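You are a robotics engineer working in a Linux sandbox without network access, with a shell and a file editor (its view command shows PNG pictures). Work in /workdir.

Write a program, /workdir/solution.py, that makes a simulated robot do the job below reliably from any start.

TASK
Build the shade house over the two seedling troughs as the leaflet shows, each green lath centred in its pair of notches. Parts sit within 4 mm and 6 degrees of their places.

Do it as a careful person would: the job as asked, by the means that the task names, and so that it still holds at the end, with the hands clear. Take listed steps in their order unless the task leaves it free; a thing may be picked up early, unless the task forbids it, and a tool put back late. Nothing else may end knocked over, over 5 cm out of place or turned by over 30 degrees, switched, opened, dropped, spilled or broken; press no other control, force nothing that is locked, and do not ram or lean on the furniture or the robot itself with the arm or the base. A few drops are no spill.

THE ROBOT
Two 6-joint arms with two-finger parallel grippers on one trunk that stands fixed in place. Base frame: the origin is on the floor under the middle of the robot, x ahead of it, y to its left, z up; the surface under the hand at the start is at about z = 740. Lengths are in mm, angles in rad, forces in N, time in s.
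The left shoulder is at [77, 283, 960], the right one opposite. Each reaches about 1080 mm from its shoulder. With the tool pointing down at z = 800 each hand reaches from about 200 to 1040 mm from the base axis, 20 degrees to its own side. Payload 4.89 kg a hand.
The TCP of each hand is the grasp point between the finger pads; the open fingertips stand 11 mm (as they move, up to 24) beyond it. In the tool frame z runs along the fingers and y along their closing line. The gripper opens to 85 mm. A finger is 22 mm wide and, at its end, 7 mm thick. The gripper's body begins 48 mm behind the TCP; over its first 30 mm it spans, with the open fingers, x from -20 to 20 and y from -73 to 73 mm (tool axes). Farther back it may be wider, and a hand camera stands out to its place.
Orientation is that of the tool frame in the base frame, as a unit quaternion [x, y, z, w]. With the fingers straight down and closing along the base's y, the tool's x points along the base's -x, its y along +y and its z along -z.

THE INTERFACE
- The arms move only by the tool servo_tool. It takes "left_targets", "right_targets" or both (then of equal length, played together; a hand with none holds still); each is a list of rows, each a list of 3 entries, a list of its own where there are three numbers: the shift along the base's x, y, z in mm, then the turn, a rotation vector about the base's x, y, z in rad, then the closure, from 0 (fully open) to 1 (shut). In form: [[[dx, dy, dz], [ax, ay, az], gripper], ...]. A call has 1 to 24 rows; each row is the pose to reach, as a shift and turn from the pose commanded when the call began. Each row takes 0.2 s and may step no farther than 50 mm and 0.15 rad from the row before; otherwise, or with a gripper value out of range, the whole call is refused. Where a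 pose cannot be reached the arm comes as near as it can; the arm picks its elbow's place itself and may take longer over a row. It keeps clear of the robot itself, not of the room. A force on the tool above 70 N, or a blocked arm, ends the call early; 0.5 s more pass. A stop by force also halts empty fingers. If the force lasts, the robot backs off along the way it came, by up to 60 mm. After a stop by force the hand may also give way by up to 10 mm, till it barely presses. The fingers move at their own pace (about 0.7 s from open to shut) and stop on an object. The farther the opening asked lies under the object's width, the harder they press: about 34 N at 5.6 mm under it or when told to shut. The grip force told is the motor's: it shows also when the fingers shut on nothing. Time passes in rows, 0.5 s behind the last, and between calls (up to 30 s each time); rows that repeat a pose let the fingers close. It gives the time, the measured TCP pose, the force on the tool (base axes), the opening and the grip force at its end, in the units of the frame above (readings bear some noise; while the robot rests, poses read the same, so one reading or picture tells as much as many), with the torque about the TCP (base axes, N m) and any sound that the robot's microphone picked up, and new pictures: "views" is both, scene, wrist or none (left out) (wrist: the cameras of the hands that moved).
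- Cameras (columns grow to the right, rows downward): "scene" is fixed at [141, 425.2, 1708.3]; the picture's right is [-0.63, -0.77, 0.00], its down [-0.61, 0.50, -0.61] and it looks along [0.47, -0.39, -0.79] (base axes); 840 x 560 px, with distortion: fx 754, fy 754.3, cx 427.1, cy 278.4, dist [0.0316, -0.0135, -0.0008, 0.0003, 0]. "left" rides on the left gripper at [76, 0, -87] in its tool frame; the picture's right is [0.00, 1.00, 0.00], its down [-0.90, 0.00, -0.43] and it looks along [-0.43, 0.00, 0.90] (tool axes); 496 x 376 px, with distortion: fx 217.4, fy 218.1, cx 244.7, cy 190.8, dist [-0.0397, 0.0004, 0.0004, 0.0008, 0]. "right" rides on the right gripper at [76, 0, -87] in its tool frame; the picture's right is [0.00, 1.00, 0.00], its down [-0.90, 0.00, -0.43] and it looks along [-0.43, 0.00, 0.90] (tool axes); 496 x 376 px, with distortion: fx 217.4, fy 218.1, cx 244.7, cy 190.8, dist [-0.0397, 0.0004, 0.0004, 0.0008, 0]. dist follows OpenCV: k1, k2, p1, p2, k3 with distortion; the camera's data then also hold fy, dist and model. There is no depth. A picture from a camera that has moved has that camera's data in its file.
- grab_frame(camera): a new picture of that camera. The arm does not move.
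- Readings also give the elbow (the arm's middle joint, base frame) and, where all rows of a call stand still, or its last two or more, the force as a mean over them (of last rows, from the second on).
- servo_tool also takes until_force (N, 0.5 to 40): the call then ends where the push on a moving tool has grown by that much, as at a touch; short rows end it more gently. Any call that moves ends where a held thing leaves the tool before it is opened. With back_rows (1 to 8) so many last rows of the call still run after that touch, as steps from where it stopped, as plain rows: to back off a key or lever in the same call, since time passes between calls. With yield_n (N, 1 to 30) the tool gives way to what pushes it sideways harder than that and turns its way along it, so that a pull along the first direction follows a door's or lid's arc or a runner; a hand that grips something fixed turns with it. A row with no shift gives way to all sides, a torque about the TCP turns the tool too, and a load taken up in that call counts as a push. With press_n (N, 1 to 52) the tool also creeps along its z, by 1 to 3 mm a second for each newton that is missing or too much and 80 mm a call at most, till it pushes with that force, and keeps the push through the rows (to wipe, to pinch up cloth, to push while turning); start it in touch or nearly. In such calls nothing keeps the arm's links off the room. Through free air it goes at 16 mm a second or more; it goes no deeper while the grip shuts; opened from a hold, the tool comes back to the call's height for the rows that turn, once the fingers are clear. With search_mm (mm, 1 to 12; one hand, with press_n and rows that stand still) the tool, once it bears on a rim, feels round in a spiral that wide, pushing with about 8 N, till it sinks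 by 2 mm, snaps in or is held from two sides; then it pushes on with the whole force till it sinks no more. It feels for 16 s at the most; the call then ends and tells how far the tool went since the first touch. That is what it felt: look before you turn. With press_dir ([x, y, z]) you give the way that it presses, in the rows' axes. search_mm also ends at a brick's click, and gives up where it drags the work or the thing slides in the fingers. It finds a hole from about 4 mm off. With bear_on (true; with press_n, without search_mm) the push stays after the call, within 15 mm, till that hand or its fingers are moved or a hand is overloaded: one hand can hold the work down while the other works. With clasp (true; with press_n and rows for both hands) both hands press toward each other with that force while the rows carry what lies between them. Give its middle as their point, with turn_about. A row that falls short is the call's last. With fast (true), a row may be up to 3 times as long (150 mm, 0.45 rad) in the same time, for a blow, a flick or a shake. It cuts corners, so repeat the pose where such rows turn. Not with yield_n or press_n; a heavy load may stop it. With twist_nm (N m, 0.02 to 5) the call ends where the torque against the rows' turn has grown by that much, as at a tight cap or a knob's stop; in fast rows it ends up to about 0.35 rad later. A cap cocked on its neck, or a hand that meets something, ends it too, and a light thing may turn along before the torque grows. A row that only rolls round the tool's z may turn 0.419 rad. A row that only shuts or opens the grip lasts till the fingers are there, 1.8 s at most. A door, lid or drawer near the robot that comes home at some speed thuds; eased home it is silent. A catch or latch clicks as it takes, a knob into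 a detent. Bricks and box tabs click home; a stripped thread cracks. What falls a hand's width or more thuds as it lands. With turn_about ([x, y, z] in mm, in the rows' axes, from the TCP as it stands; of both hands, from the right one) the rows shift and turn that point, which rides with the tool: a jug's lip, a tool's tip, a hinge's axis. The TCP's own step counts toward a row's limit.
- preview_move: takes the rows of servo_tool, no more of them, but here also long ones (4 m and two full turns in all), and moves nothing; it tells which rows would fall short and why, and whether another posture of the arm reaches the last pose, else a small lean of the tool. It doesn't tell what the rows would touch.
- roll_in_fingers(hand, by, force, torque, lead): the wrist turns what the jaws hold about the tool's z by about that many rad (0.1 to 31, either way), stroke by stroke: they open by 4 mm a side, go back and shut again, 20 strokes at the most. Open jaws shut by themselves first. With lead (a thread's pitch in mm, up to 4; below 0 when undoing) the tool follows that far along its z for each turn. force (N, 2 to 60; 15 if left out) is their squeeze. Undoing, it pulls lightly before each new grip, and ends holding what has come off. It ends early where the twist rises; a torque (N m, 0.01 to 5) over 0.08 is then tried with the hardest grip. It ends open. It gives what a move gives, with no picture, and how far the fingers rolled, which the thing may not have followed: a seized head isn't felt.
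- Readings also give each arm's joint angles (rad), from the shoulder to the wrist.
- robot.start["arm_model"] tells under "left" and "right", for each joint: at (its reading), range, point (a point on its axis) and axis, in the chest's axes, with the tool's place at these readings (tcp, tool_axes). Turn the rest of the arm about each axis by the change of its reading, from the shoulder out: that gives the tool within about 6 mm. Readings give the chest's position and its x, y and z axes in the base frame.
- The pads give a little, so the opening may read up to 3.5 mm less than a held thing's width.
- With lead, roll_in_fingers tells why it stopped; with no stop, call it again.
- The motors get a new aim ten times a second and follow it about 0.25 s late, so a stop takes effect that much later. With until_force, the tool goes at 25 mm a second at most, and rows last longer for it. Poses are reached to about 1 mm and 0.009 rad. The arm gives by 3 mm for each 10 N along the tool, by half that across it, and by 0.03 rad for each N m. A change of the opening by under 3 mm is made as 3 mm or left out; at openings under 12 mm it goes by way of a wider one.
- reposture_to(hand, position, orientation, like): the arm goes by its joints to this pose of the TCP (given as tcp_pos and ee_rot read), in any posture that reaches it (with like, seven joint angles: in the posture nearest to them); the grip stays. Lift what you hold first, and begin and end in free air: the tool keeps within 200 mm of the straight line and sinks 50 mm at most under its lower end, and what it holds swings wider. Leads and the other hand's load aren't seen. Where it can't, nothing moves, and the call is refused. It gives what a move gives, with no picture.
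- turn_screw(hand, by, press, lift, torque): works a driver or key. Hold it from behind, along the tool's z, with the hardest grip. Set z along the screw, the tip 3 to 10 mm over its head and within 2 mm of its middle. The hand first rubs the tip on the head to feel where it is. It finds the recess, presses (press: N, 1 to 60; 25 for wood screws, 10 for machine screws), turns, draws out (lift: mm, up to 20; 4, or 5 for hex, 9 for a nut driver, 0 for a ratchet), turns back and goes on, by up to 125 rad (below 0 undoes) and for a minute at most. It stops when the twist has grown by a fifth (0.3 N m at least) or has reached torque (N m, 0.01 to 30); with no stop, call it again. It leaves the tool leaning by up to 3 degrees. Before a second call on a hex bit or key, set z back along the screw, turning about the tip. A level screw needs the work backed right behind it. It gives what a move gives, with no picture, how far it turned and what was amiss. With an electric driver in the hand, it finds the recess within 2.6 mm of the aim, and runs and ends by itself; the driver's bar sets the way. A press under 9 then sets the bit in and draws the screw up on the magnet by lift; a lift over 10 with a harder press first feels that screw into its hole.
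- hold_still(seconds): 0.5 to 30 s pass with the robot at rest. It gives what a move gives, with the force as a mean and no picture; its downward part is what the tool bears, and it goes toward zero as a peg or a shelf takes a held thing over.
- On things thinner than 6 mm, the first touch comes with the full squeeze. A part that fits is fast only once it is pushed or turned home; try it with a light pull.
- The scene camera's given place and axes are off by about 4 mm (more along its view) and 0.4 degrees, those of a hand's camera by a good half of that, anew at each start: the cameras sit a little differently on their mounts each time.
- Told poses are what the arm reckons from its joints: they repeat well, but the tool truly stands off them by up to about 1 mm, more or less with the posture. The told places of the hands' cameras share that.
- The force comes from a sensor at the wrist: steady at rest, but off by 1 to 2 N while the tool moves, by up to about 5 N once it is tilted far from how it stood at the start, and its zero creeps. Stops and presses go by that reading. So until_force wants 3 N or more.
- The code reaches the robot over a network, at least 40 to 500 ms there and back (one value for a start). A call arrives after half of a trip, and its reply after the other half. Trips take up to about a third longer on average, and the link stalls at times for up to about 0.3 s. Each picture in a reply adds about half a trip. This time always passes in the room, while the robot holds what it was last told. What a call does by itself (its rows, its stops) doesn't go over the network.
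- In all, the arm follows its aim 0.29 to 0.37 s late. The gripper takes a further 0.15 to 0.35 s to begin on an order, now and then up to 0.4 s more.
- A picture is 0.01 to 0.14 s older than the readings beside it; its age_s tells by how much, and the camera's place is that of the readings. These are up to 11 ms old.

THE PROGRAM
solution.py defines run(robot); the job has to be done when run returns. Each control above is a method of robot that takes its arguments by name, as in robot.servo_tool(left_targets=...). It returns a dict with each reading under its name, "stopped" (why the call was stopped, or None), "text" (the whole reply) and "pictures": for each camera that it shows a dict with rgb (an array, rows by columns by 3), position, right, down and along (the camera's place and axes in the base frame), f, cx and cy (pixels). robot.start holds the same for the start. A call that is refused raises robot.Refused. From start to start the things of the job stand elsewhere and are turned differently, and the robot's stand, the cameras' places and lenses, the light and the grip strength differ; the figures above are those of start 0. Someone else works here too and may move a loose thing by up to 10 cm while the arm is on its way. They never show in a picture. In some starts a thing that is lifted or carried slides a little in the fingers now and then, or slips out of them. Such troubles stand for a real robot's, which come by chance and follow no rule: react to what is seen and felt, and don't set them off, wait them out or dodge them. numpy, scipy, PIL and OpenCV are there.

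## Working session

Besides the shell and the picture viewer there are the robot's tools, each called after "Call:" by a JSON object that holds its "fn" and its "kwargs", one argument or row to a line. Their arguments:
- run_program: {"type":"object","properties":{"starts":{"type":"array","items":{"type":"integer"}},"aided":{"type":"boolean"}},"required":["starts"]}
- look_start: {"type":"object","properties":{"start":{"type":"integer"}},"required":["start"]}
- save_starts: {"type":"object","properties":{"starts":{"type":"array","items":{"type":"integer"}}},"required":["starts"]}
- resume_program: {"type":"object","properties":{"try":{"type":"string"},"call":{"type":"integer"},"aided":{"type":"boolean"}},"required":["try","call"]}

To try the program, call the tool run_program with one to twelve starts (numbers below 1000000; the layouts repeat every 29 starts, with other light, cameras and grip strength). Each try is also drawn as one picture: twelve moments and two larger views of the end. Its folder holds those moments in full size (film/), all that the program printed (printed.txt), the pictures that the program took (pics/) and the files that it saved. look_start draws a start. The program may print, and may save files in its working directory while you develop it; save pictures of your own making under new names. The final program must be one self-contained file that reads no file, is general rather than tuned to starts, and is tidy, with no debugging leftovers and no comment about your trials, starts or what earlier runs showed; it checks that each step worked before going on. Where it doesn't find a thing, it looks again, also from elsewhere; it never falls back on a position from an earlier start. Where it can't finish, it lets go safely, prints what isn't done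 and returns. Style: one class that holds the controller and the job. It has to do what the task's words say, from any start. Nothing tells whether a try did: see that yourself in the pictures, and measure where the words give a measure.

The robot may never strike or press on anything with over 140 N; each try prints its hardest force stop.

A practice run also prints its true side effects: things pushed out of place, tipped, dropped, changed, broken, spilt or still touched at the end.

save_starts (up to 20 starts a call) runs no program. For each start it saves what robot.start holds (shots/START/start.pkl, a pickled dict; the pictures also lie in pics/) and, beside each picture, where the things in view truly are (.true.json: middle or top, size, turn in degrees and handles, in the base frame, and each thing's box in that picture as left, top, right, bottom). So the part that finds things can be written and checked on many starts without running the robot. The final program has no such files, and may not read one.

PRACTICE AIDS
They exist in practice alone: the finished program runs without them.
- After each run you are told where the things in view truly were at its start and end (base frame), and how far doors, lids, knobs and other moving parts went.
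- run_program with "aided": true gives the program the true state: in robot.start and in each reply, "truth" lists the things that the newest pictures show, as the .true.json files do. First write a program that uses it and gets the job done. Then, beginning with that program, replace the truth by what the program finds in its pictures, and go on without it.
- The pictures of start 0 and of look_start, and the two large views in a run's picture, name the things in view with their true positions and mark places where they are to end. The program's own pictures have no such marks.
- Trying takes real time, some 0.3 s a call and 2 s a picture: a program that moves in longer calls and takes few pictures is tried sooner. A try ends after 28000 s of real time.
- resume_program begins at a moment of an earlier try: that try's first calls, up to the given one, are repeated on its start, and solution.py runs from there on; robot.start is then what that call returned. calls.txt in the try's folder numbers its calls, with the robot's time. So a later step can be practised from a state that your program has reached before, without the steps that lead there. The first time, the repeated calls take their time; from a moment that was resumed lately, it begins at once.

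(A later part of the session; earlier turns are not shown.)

View /workdir/v/leaf.png

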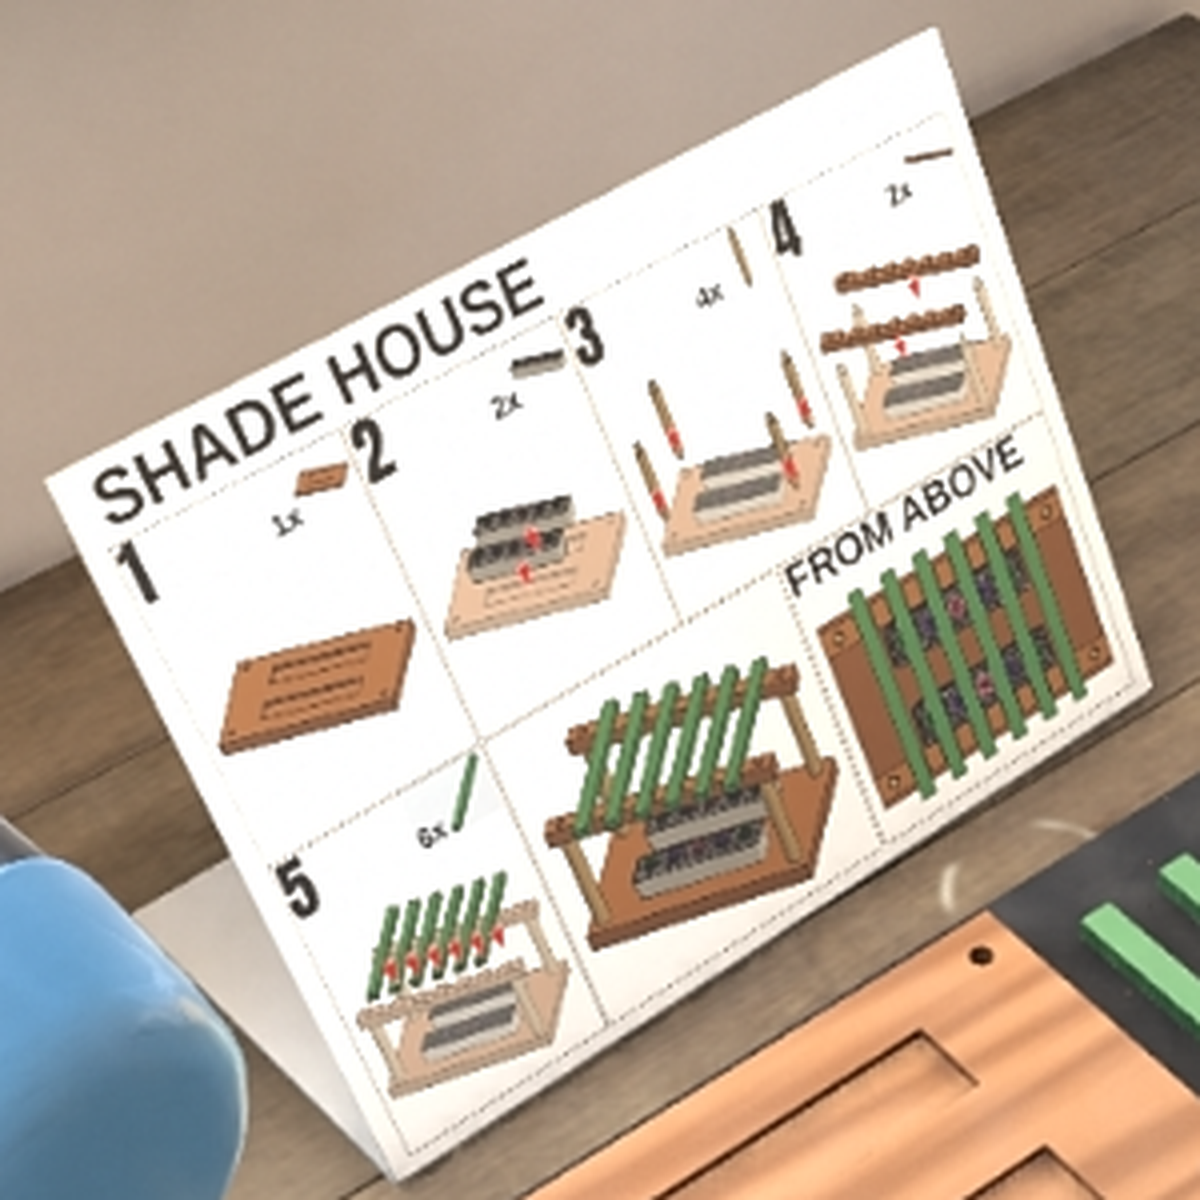

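View /workdir/v/all0.png

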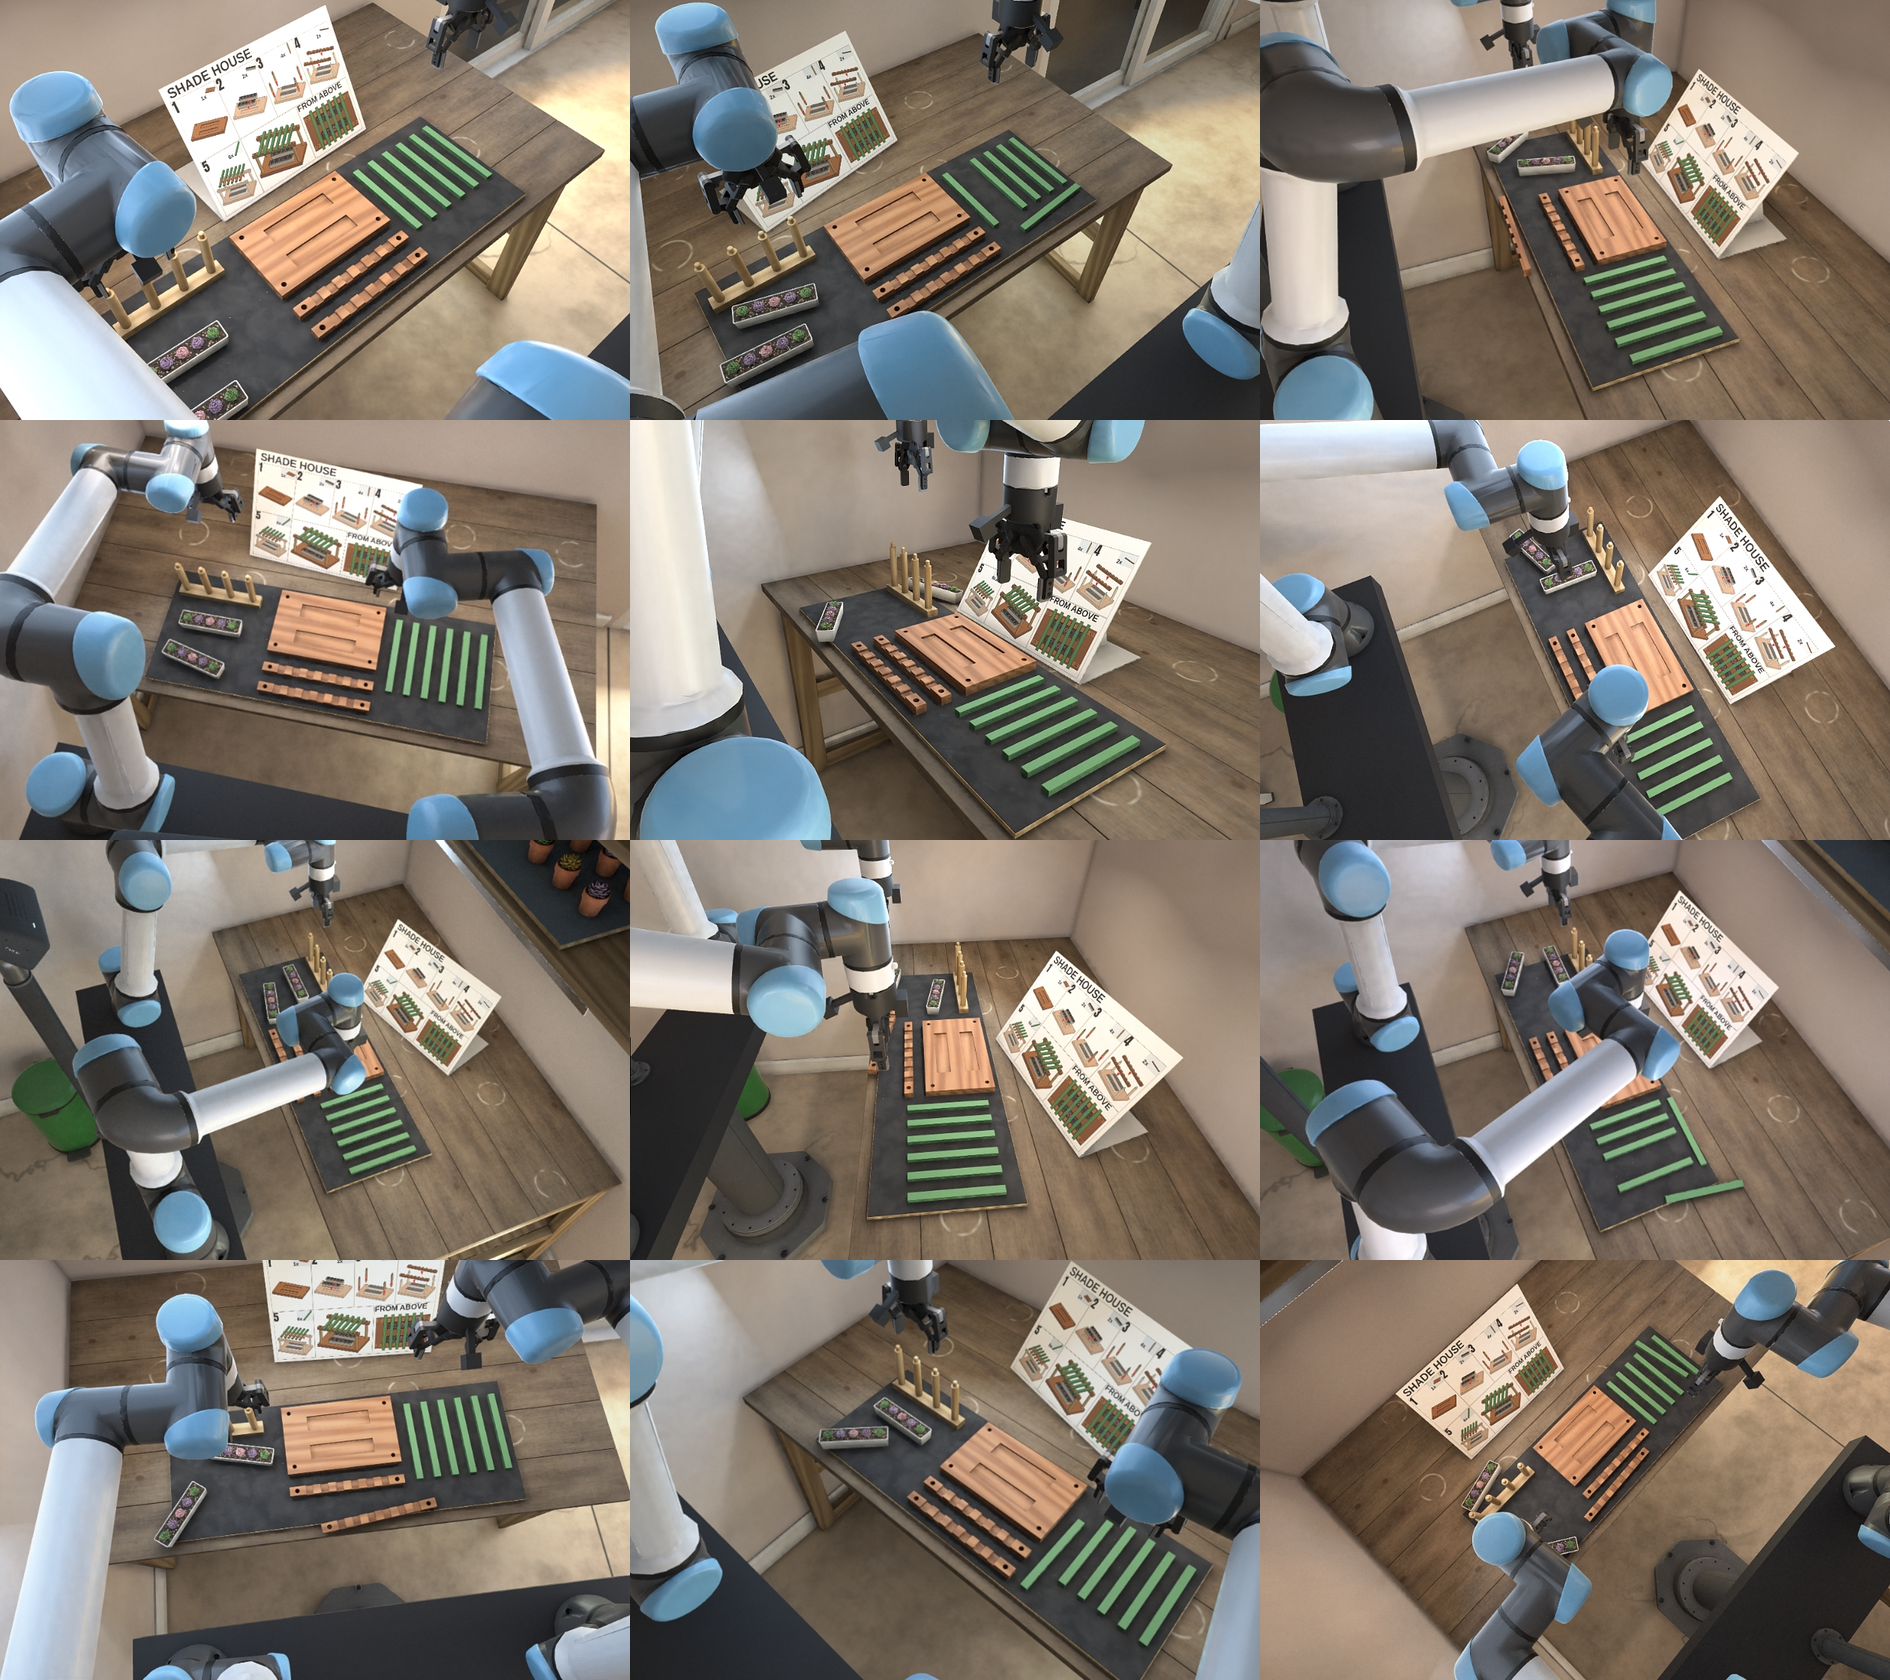

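View /workdir/v/all1.png

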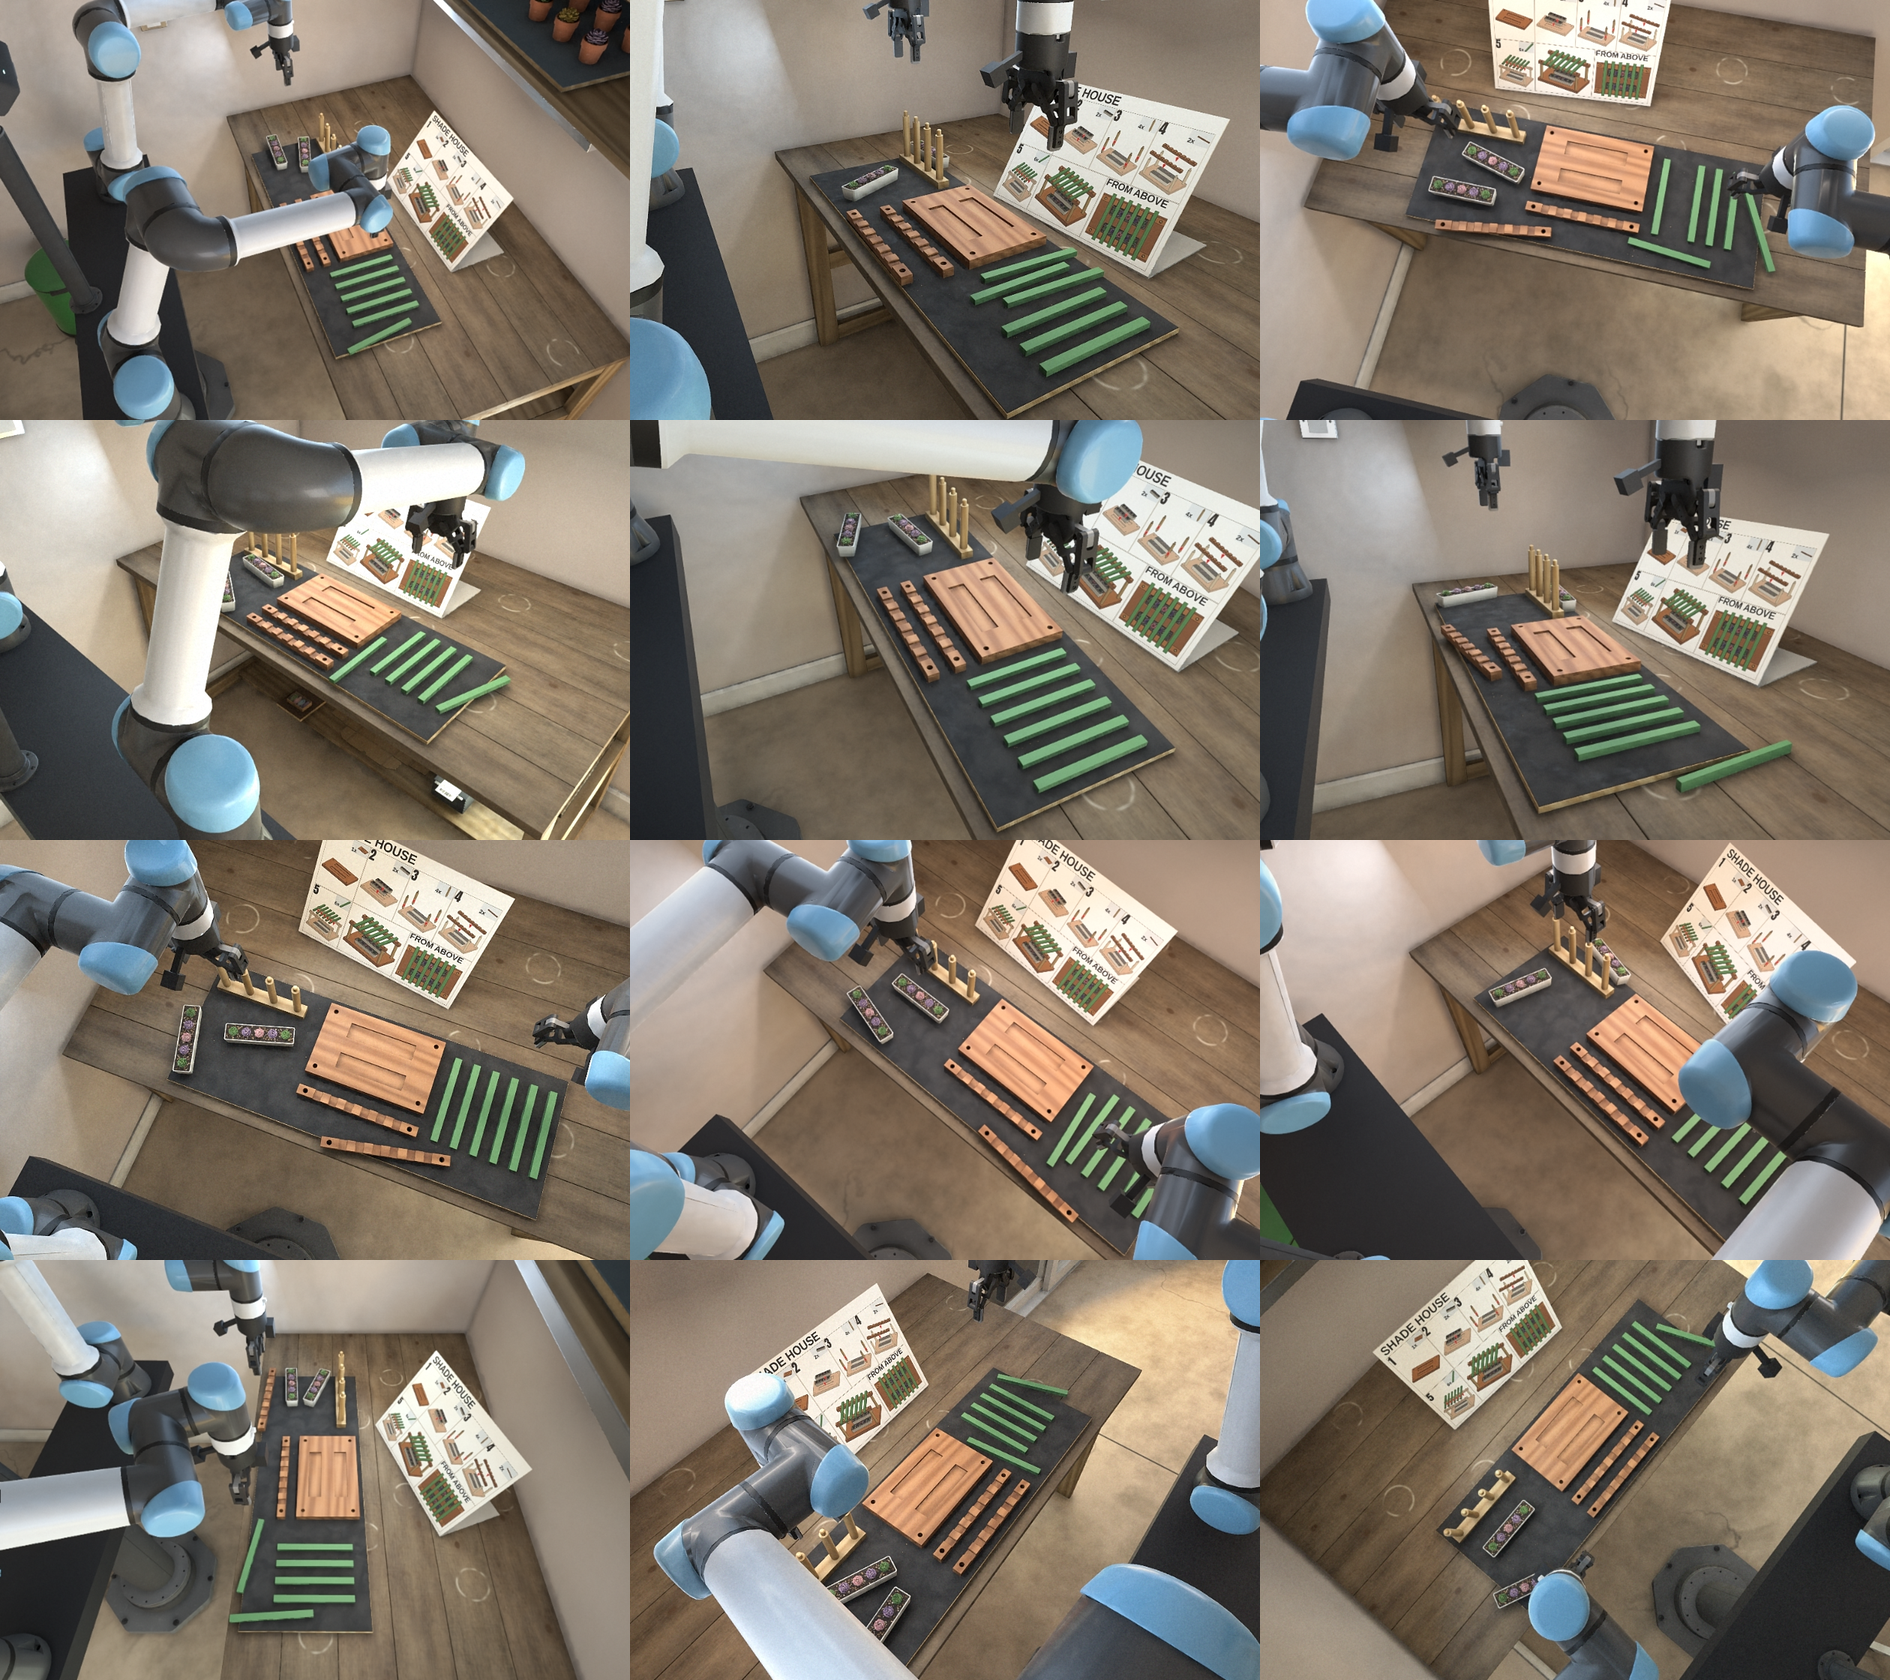

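View /workdir/v/all2.png

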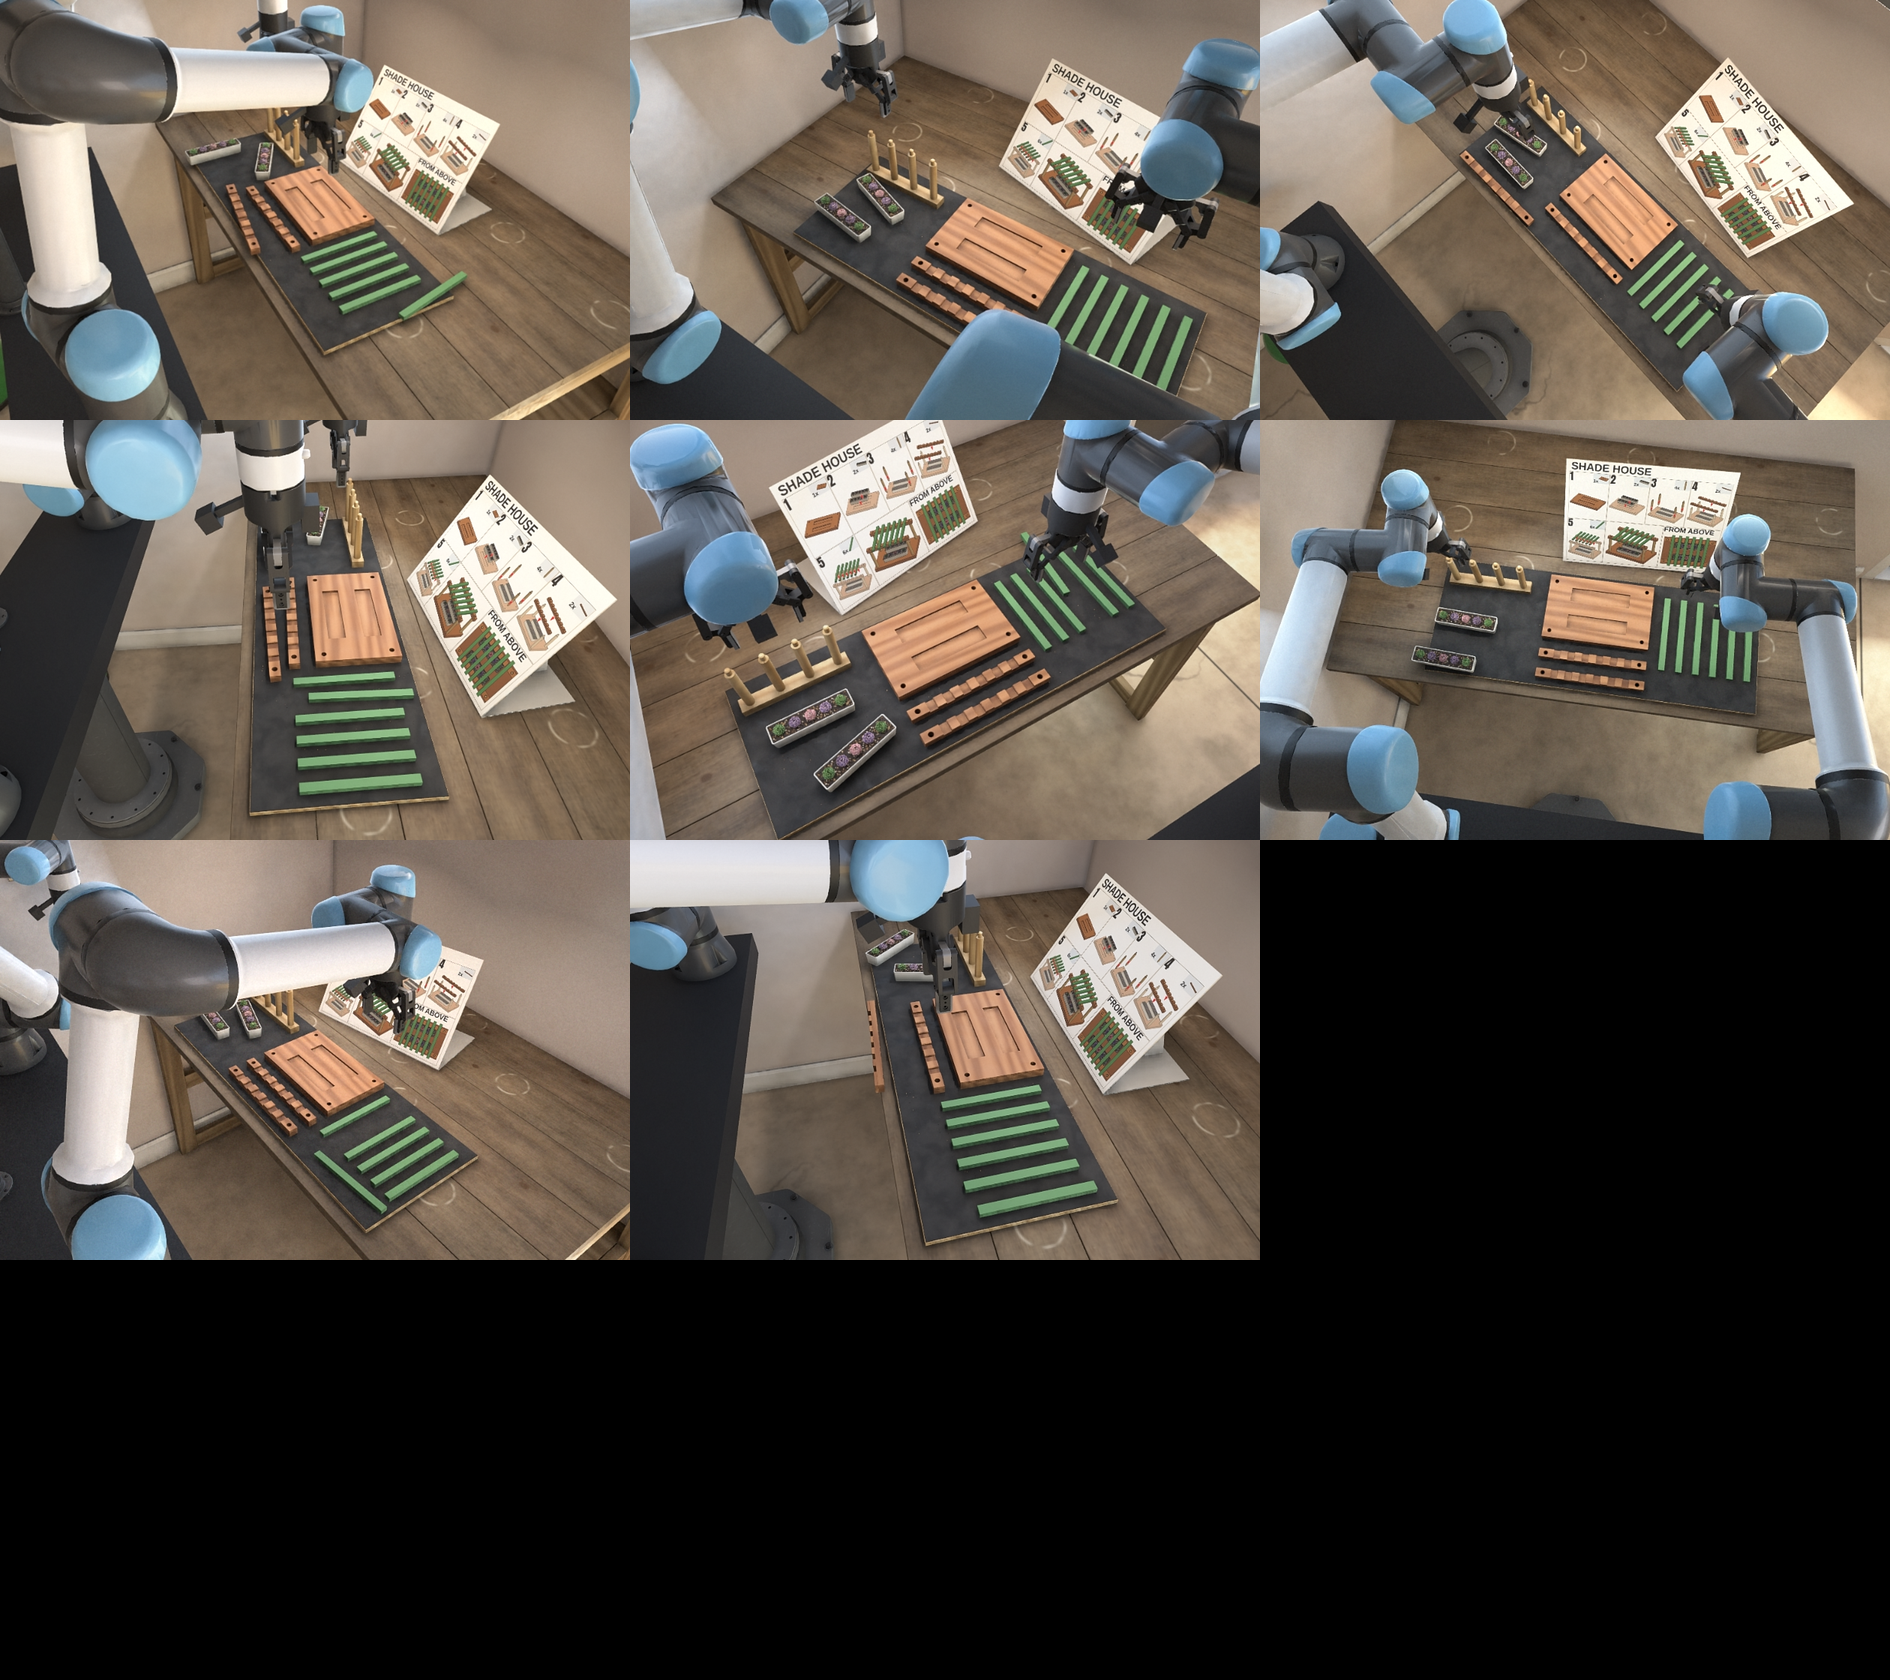

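```bash
cd /workdir; python3 -c "
import json,pickle
for s in range(29):
    T={}
    for c in ['scene','left','right']:
        for t in json.load(open(f'shots/{s}/pics/000_{c}.true.json'))['things']:
            T[(t['name'],tuple(t['centre']))]=t
    for k,t in T.items():
        if t['tilt']!=0 or (t['foot_top_z'][0] not in (752,756,740)): print(s,t)
print(set(k for t in T.values() for k in t))
"
```

```text
2 {'name': 'notched beam', 'centre': [441.0, 87.0, 751.0], 'size': [280.0, 22.0, 18.0], 'yaw': -93.0, 'tilt': 90, 'foot_top_z': [740.0, 762.0], 'box': [304, 15, 473, 47]}
4 {'name': 'seedling trough', 'centre': [710.0, 365.0, 768.0], 'size': [160.0, 40.0, 40.0], 'yaw': 116.0, 'tilt': 10, 'foot_top_z': [739.0, 796.0], 'box': [474, 232, 507, 264]}
8 {'name': 'green lath', 'centre': [687.0, -338.0, 755.0], 'size': [16.0, 200.0, 11.0], 'yaw': -100.0, 'tilt': 25, 'foot_top_z': [740.0, 770.0], 'box': [114, 148, 135, 231]}
11 {'name': 'seedling trough', 'centre': [897.0, 326.0, 769.0], 'size': [160.0, 40.0, 40.0], 'yaw': -74.0, 'tilt': 16, 'foot_top_z': [739.0, 800.0], 'box': [438, 249, 507, 278]}
17 {'name': 'green lath', 'centre': [697.0, -500.0, 748.0], 'size': [16.0, 200.0, 11.0], 'yaw': 95.0, 'tilt': 90, 'foot_top_z': [740.0, 756.0], 'box': [139, 91, 178, 210]}
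20 {'name': 'seedling trough', 'centre': [799.0, 216.0, 769.0], 'size': [160.0, 40.0, 40.0], 'yaw': 75.0, 'tilt': 15, 'foot_top_z': [739.0, 799.0], 'box': [418, 234, 478, 263]}
{'foot_top_z', 'name', 'yaw', 'box', 'tilt', 'size', 'centre'}
```

```bash
mkdir -p /workdir/dev; cd /workdir; cat > dev/base0.py <<'EOF'
import numpy as np, pickle, time
from scipy.spatial.transform import Rotation as Rot
R0 = np.diag([-1.0, 1.0, -1.0])
def rot(yaw=0, pitch=0, roll=0):
    """degrees; pitch about tool y, roll about tool x"""
    return Rot.from_euler('z', yaw, degrees=True).as_matrix() @ R0 @ Rot.from_euler('YX', [pitch, roll], degrees=True).as_matrix()
class Dev:
    def __init__(s, robot):
        s.r = robot; s.last = robot.start
        s.p = {h: np.array(robot.start[h + '_tcp_pos'], float) for h in ('left', 'right')}
        s.R = {h: Rot.from_quat(robot.start[h + '_ee_rot']).as_matrix() for h in ('left', 'right')}
        s.g = {h: 1 - min(85, robot.start[h + '_finger_gap']) / 85 for h in ('left', 'right')}
        s.log = []
    def go(s, h, p=None, R=None, g=None, step=45, hold=0, views=None, **kw):
        p = s.p[h] if p is None else np.array(p, float); R = s.R[h] if R is None else R
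        if g is not None: s.g[h] = g
        d = p - s.p[h]; w = Rot.from_matrix(R @ s.R[h].T).as_rotvec()
        n = max(1, int(np.ceil(max(np.linalg.norm(d) / step, np.linalg.norm(w) / 0.14))))
        fr = [(i + 1) / n for i in range(n)] + [1.0] * hold
        done = 0
        while fr:
            c, fr = fr[:24], fr[24:]
            rows = [[list(d * (f - done)), list(w * (f - done)), s.g[h]] for f in c]
            done = c[-1]
            a = dict(kw); a[h + '_targets'] = rows
            if views and not fr: a['views'] = views
            s.last = s.r.servo_tool(**a)
            if s.last['stopped']:
                print('STOP', s.last['stopped'])
                s.p[h] = np.array(s.last[h + '_tcp_pos'], float); s.R[h] = Rot.from_quat(s.last[h + '_ee_rot']).as_matrix()
                return s.last
        s.p[h], s.R[h] = p, R
        return s.last
    def show(s, h, tag=''):
        r = s.last
        e = Rot.from_matrix(Rot.from_quat(r[h + '_ee_rot']).as_matrix() @ s.R[h].T).as_rotvec()
        print(tag, h, 't', r['time'], 'pos', r[h + '_tcp_pos'], 'err', np.round(np.array(r[h + '_tcp_pos']) - s.p[h], 1), np.round(e, 3), 'F', r[h + '_wrist_force'], 'M', r[h + '_moment'], 'gap', r[h + '_finger_gap'], r[h + '_gripper_force'], 'q', r[h + '_joint angles'])
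    def snap(s, h, tag=''):
        r = s.r.grab_frame(camera=h)
        s.log.append((tag, h, {k: v for k, v in s.last.items() if k != 'pictures'}, r))
        return r
    def save(s):
        pickle.dump(s.log, open('log.pkl', 'wb'))
EOF
cat dev/base0.py > solution.py; cat >> solution.py <<'EOF'

def run(robot):
    d = Dev(robot)
    t0=time.time()
    d.go('right', [550, -450, 1050], rot(0)); d.show('right')
    d.go('left', [600, 150, 1050], rot(0)); d.show('left')
    r = d.snap('left', 'a'); print(r.keys()); print(r['text']); print(r.get('truth'))
    print(d.last['text'])
    for tag, p, R in [('floor', [680, 0, 900], rot(0)), ('floor', [680, 80, 830], rot(0)), ('floor', [620, 120, 800], rot(0)),
                      ('floor90', [680, 60, 830], rot(-90)),
                      ('beam', [560, 60, 800], rot(0)), ('beam', [520, 100, 800], rot(0)), ('beam90', [520, 80, 800], rot(-90)),
                      ('beamside', [500, 60, 810], rot(0, -30)), ('up', [500, 100, 950], rot(0)),
                      ('trough', [600, 340, 870], rot(0)), ('trough', [500, 376, 830], rot(0)),('trough90', [500, 376, 830], rot(-90)),
                      ('troughside', [470, 376, 830], rot(0, -30)), ('up', [600, 300, 960], rot(0)),
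                      ('post', [725, 298, 930], rot(0)), ('post', [680, 298, 900], rot(0)), ('postside', [640, 298, 880], rot(0, -35)),('postside', [660, 230, 850], rot(0, -45)),
                      ('up', [600, 200, 1000], rot(0)),('leaf', [740, -40, 950], rot(0, -35)), ('up', [600, 200, 1000], rot(0))]:
        d.go('left', p, R, hold=2); d.show('left', tag)
        if tag != 'up': d.snap('left', tag)
    d.save()
    print(time.time()-t0)
EOF
```

```text
(no output)
```

Call:
{"fn": "run_program", "kwargs": {
  "starts": [0],
  "aided": true
}}

```text
start 0: the program ran to its end; ended at 68 s after 41 calls; force stops 0; side effects: none; picture: runs/004_start0/film.png
truly, at the start (base frame, mm): seedling trough middle [495.0, 376.0, 772.0], turned 87.0 degrees; seedling trough middle [607.0, 340.0, 772.0], turned 87.0 degrees; round post middle [725.0, 388.0, 825.0], turned -90.0 degrees; round post middle [725.0, 328.0, 825.0], turned -90.0 degrees; round post middle [725.0, 268.0, 825.0], turned -90.0 degrees; round post middle [725.0, 208.0, 825.0], turned -90.0 degrees; notched beam middle [549.0, -2.0, 761.0], turned -90.0 degrees; notched beam middle [496.0, -2.0, 761.0], turned -90.0 degrees; green lath middle [645.0, -182.0, 757.0], turned -90.0 degrees; green lath middle [645.0, -226.0, 757.0], turned -90.0 degrees; green lath middle [645.0, -270.0, 757.0], turned -90.0 degrees; green lath middle [645.0, -314.0, 757.0], turned -90.0 degrees; green lath middle [645.0, -358.0, 757.0], turned -90.0 degrees; green lath middle [645.0, -402.0, 757.0], turned -90.0 degrees; shade house leaflet middle [929.0, -90.0, 873.0], turned -88.0 degrees; shade house floor middle [680.0, -2.0, 762.0], turned -90.0 degrees
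truly, at the end (base frame, mm): seedling trough middle [607.0, 340.0, 772.0], turned 87.0 degrees; round post middle [725.0, 388.0, 825.0], turned -90.0 degrees; round post middle [725.0, 208.0, 825.0], turned -90.0 degrees; notched beam middle [549.0, -2.0, 761.0], turned -90.0 degrees; notched beam middle [496.0, -2.0, 761.0], turned -90.0 degrees; green lath middle [645.0, -182.0, 757.0], turned -90.0 degrees; green lath middle [645.0, -226.0, 757.0], turned -90.0 degrees; green lath middle [645.0, -270.0, 757.0], turned -90.0 degrees; green lath middle [645.0, -314.0, 757.0], turned -90.0 degrees; green lath middle [645.0, -358.0, 757.0], turned -90.0 degrees; green lath middle [645.0, -402.0, 757.0], turned -90.0 degrees; black potting board middle [625.0, -2.0, 755.0], turned -90.0 degrees; shade house floor middle [680.0, -2.0, 762.0], turned -90.0 degrees
499.6, 99.9, 949.9] err [-0.4 -0.1 -0.1] [-0.004  0.002 -0.002] F [0.5, -0.4, 0.1] M [0.05, 0.07, -0.01] gap 85.3 0.0 q [0.379, 0.192, 0.0, 1.871, 2.063, 1.567, 0.377]
trough left t 35.7 pos [600.0, 340.1, 870.2] err [0.  0.1 0.2] [-0.004  0.    -0.002] F [-0.3, -0.8, 0.1] M [0.1, -0.06, -0.01] gap 85.3 0.0 q [-0.103, 0.309, 0.0, 1.962, 2.269, 1.569, -0.105]
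trough left t 38.0 pos [500.2, 375.3, 830.0] err [ 0.2 -0.7  0. ] [-0.002  0.    -0.002] F [0.3, -0.1, 0.0] M [0.02, 0.05, 0.0] gap 85.3 0.0 q [-0.208, 0.182, 0.0, 2.285, 2.464, 1.569, -0.211]
trough90 left t 42.3 pos [500.3, 375.2, 830.1] err [ 0.3 -0.8  0.1] [-0.     0.003 -0.001] F [0.7, -0.2, 0.2] M [0.04, 0.1, -0.01] gap 85.3 0.0 q [-0.206, 0.182, 0.0, 2.283, 2.461, 1.571, -1.778]
troughside left t 46.6 pos [470.6, 375.6, 830.4] err [ 0.6 -0.4  0.4] [ 0.001 -0.002  0.004] F [0.0, 1.1, 1.3] M [-0.1, 0.1, -0.12] gap 85.3 0.0 q [-0.323, 0.216, 0.0, 2.716, 3.437, 1.412, -0.279]
up left t 49.3 pos [599.8, 299.2, 959.7] err [-0.2 -0.8 -0.3] [ 0.004 -0.002  0.002] F [-0.4, 0.3, 0.2] M [-0.04, -0.05, -0.01] gap 85.3 0.1 q [-0.024, 0.202, 0.0, 1.831, 2.035, 1.574, -0.023]
post left t 51.3 pos [725.0, 298.3, 929.7] err [ 0.   0.3 -0.3] [ 0.002 -0.002  0.002] F [-0.3, -0.4, 0.5] M [0.05, -0.03, 0.0] gap 85.3 0.1 q [-0.017, 0.503, 0.0, 1.491, 1.995, 1.573, -0.016]
post left t 53.6 pos [680.0, 298.0, 899.9] err [ 0.   0.  -0.1] [ 0.002 -0.002  0.002] F [0.3, -0.1, 0.8] M [0.03, 0.04, 0.0] gap 85.3 0.0 q [-0.019, 0.442, 0.0, 1.674, 2.117, 1.573, -0.017]
postside left t 56.4 pos [639.9, 298.0, 880.0] err [-0.1  0.   0. ] [ 0.004 -0.     0.001] F [0.2, 1.6, 0.6] M [-0.15, 0.08, -0.17] gap 85.3 0.0 q [-0.026, 0.368, 0.0, 2.229, 3.21, 1.56, -0.021]
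postside left t 58.6 pos [659.6, 229.3, 850.0] err [-0.4 -0.7  0. ] [0.001 0.001 0.003] F [-0.7, 2.0, 1.0] M [-0.18, 0.07, -0.25] gap 85.3 0.2 q [0.129, 0.581, 0.0, 2.18, 3.541, 1.663, 0.093]
up left t 61.5 pos [600.1, 199.8, 1000.1] err [ 0.1 -0.2  0.1] [ 0.002 -0.004  0.002] F [-0.4, 0.1, -0.2] M [0.0, -0.05, -0.01] gap 85.3 0.0 q [0.155, 0.232, 0.0, 1.682, 1.916, 1.573, 0.157]
leaf left t 64.4 pos [740.1, -40.3, 949.8] err [ 0.1 -0.3 -0.2] [-0.003  0.002  0.001] F [-0.6, 1.2, 1.4] M [-0.13, 0.08, -0.16] gap 85.3 0.0 q [0.515, 0.689, 0.0, 1.393, 2.628, 1.855, 0.436]
up left t 67.5 pos [599.8, 199.7, 1000.5] err [-0.2 -0.3  0.5] [-0.002  0.    -0.002] F [0.2, -0.9, 0.0] M [0.12, 0.02, 0.0] gap 85.3 0.2 q [0.155, 0.232, 0.0, 1.679, 1.913, 1.569, 0.154]
50.54423809051514
```

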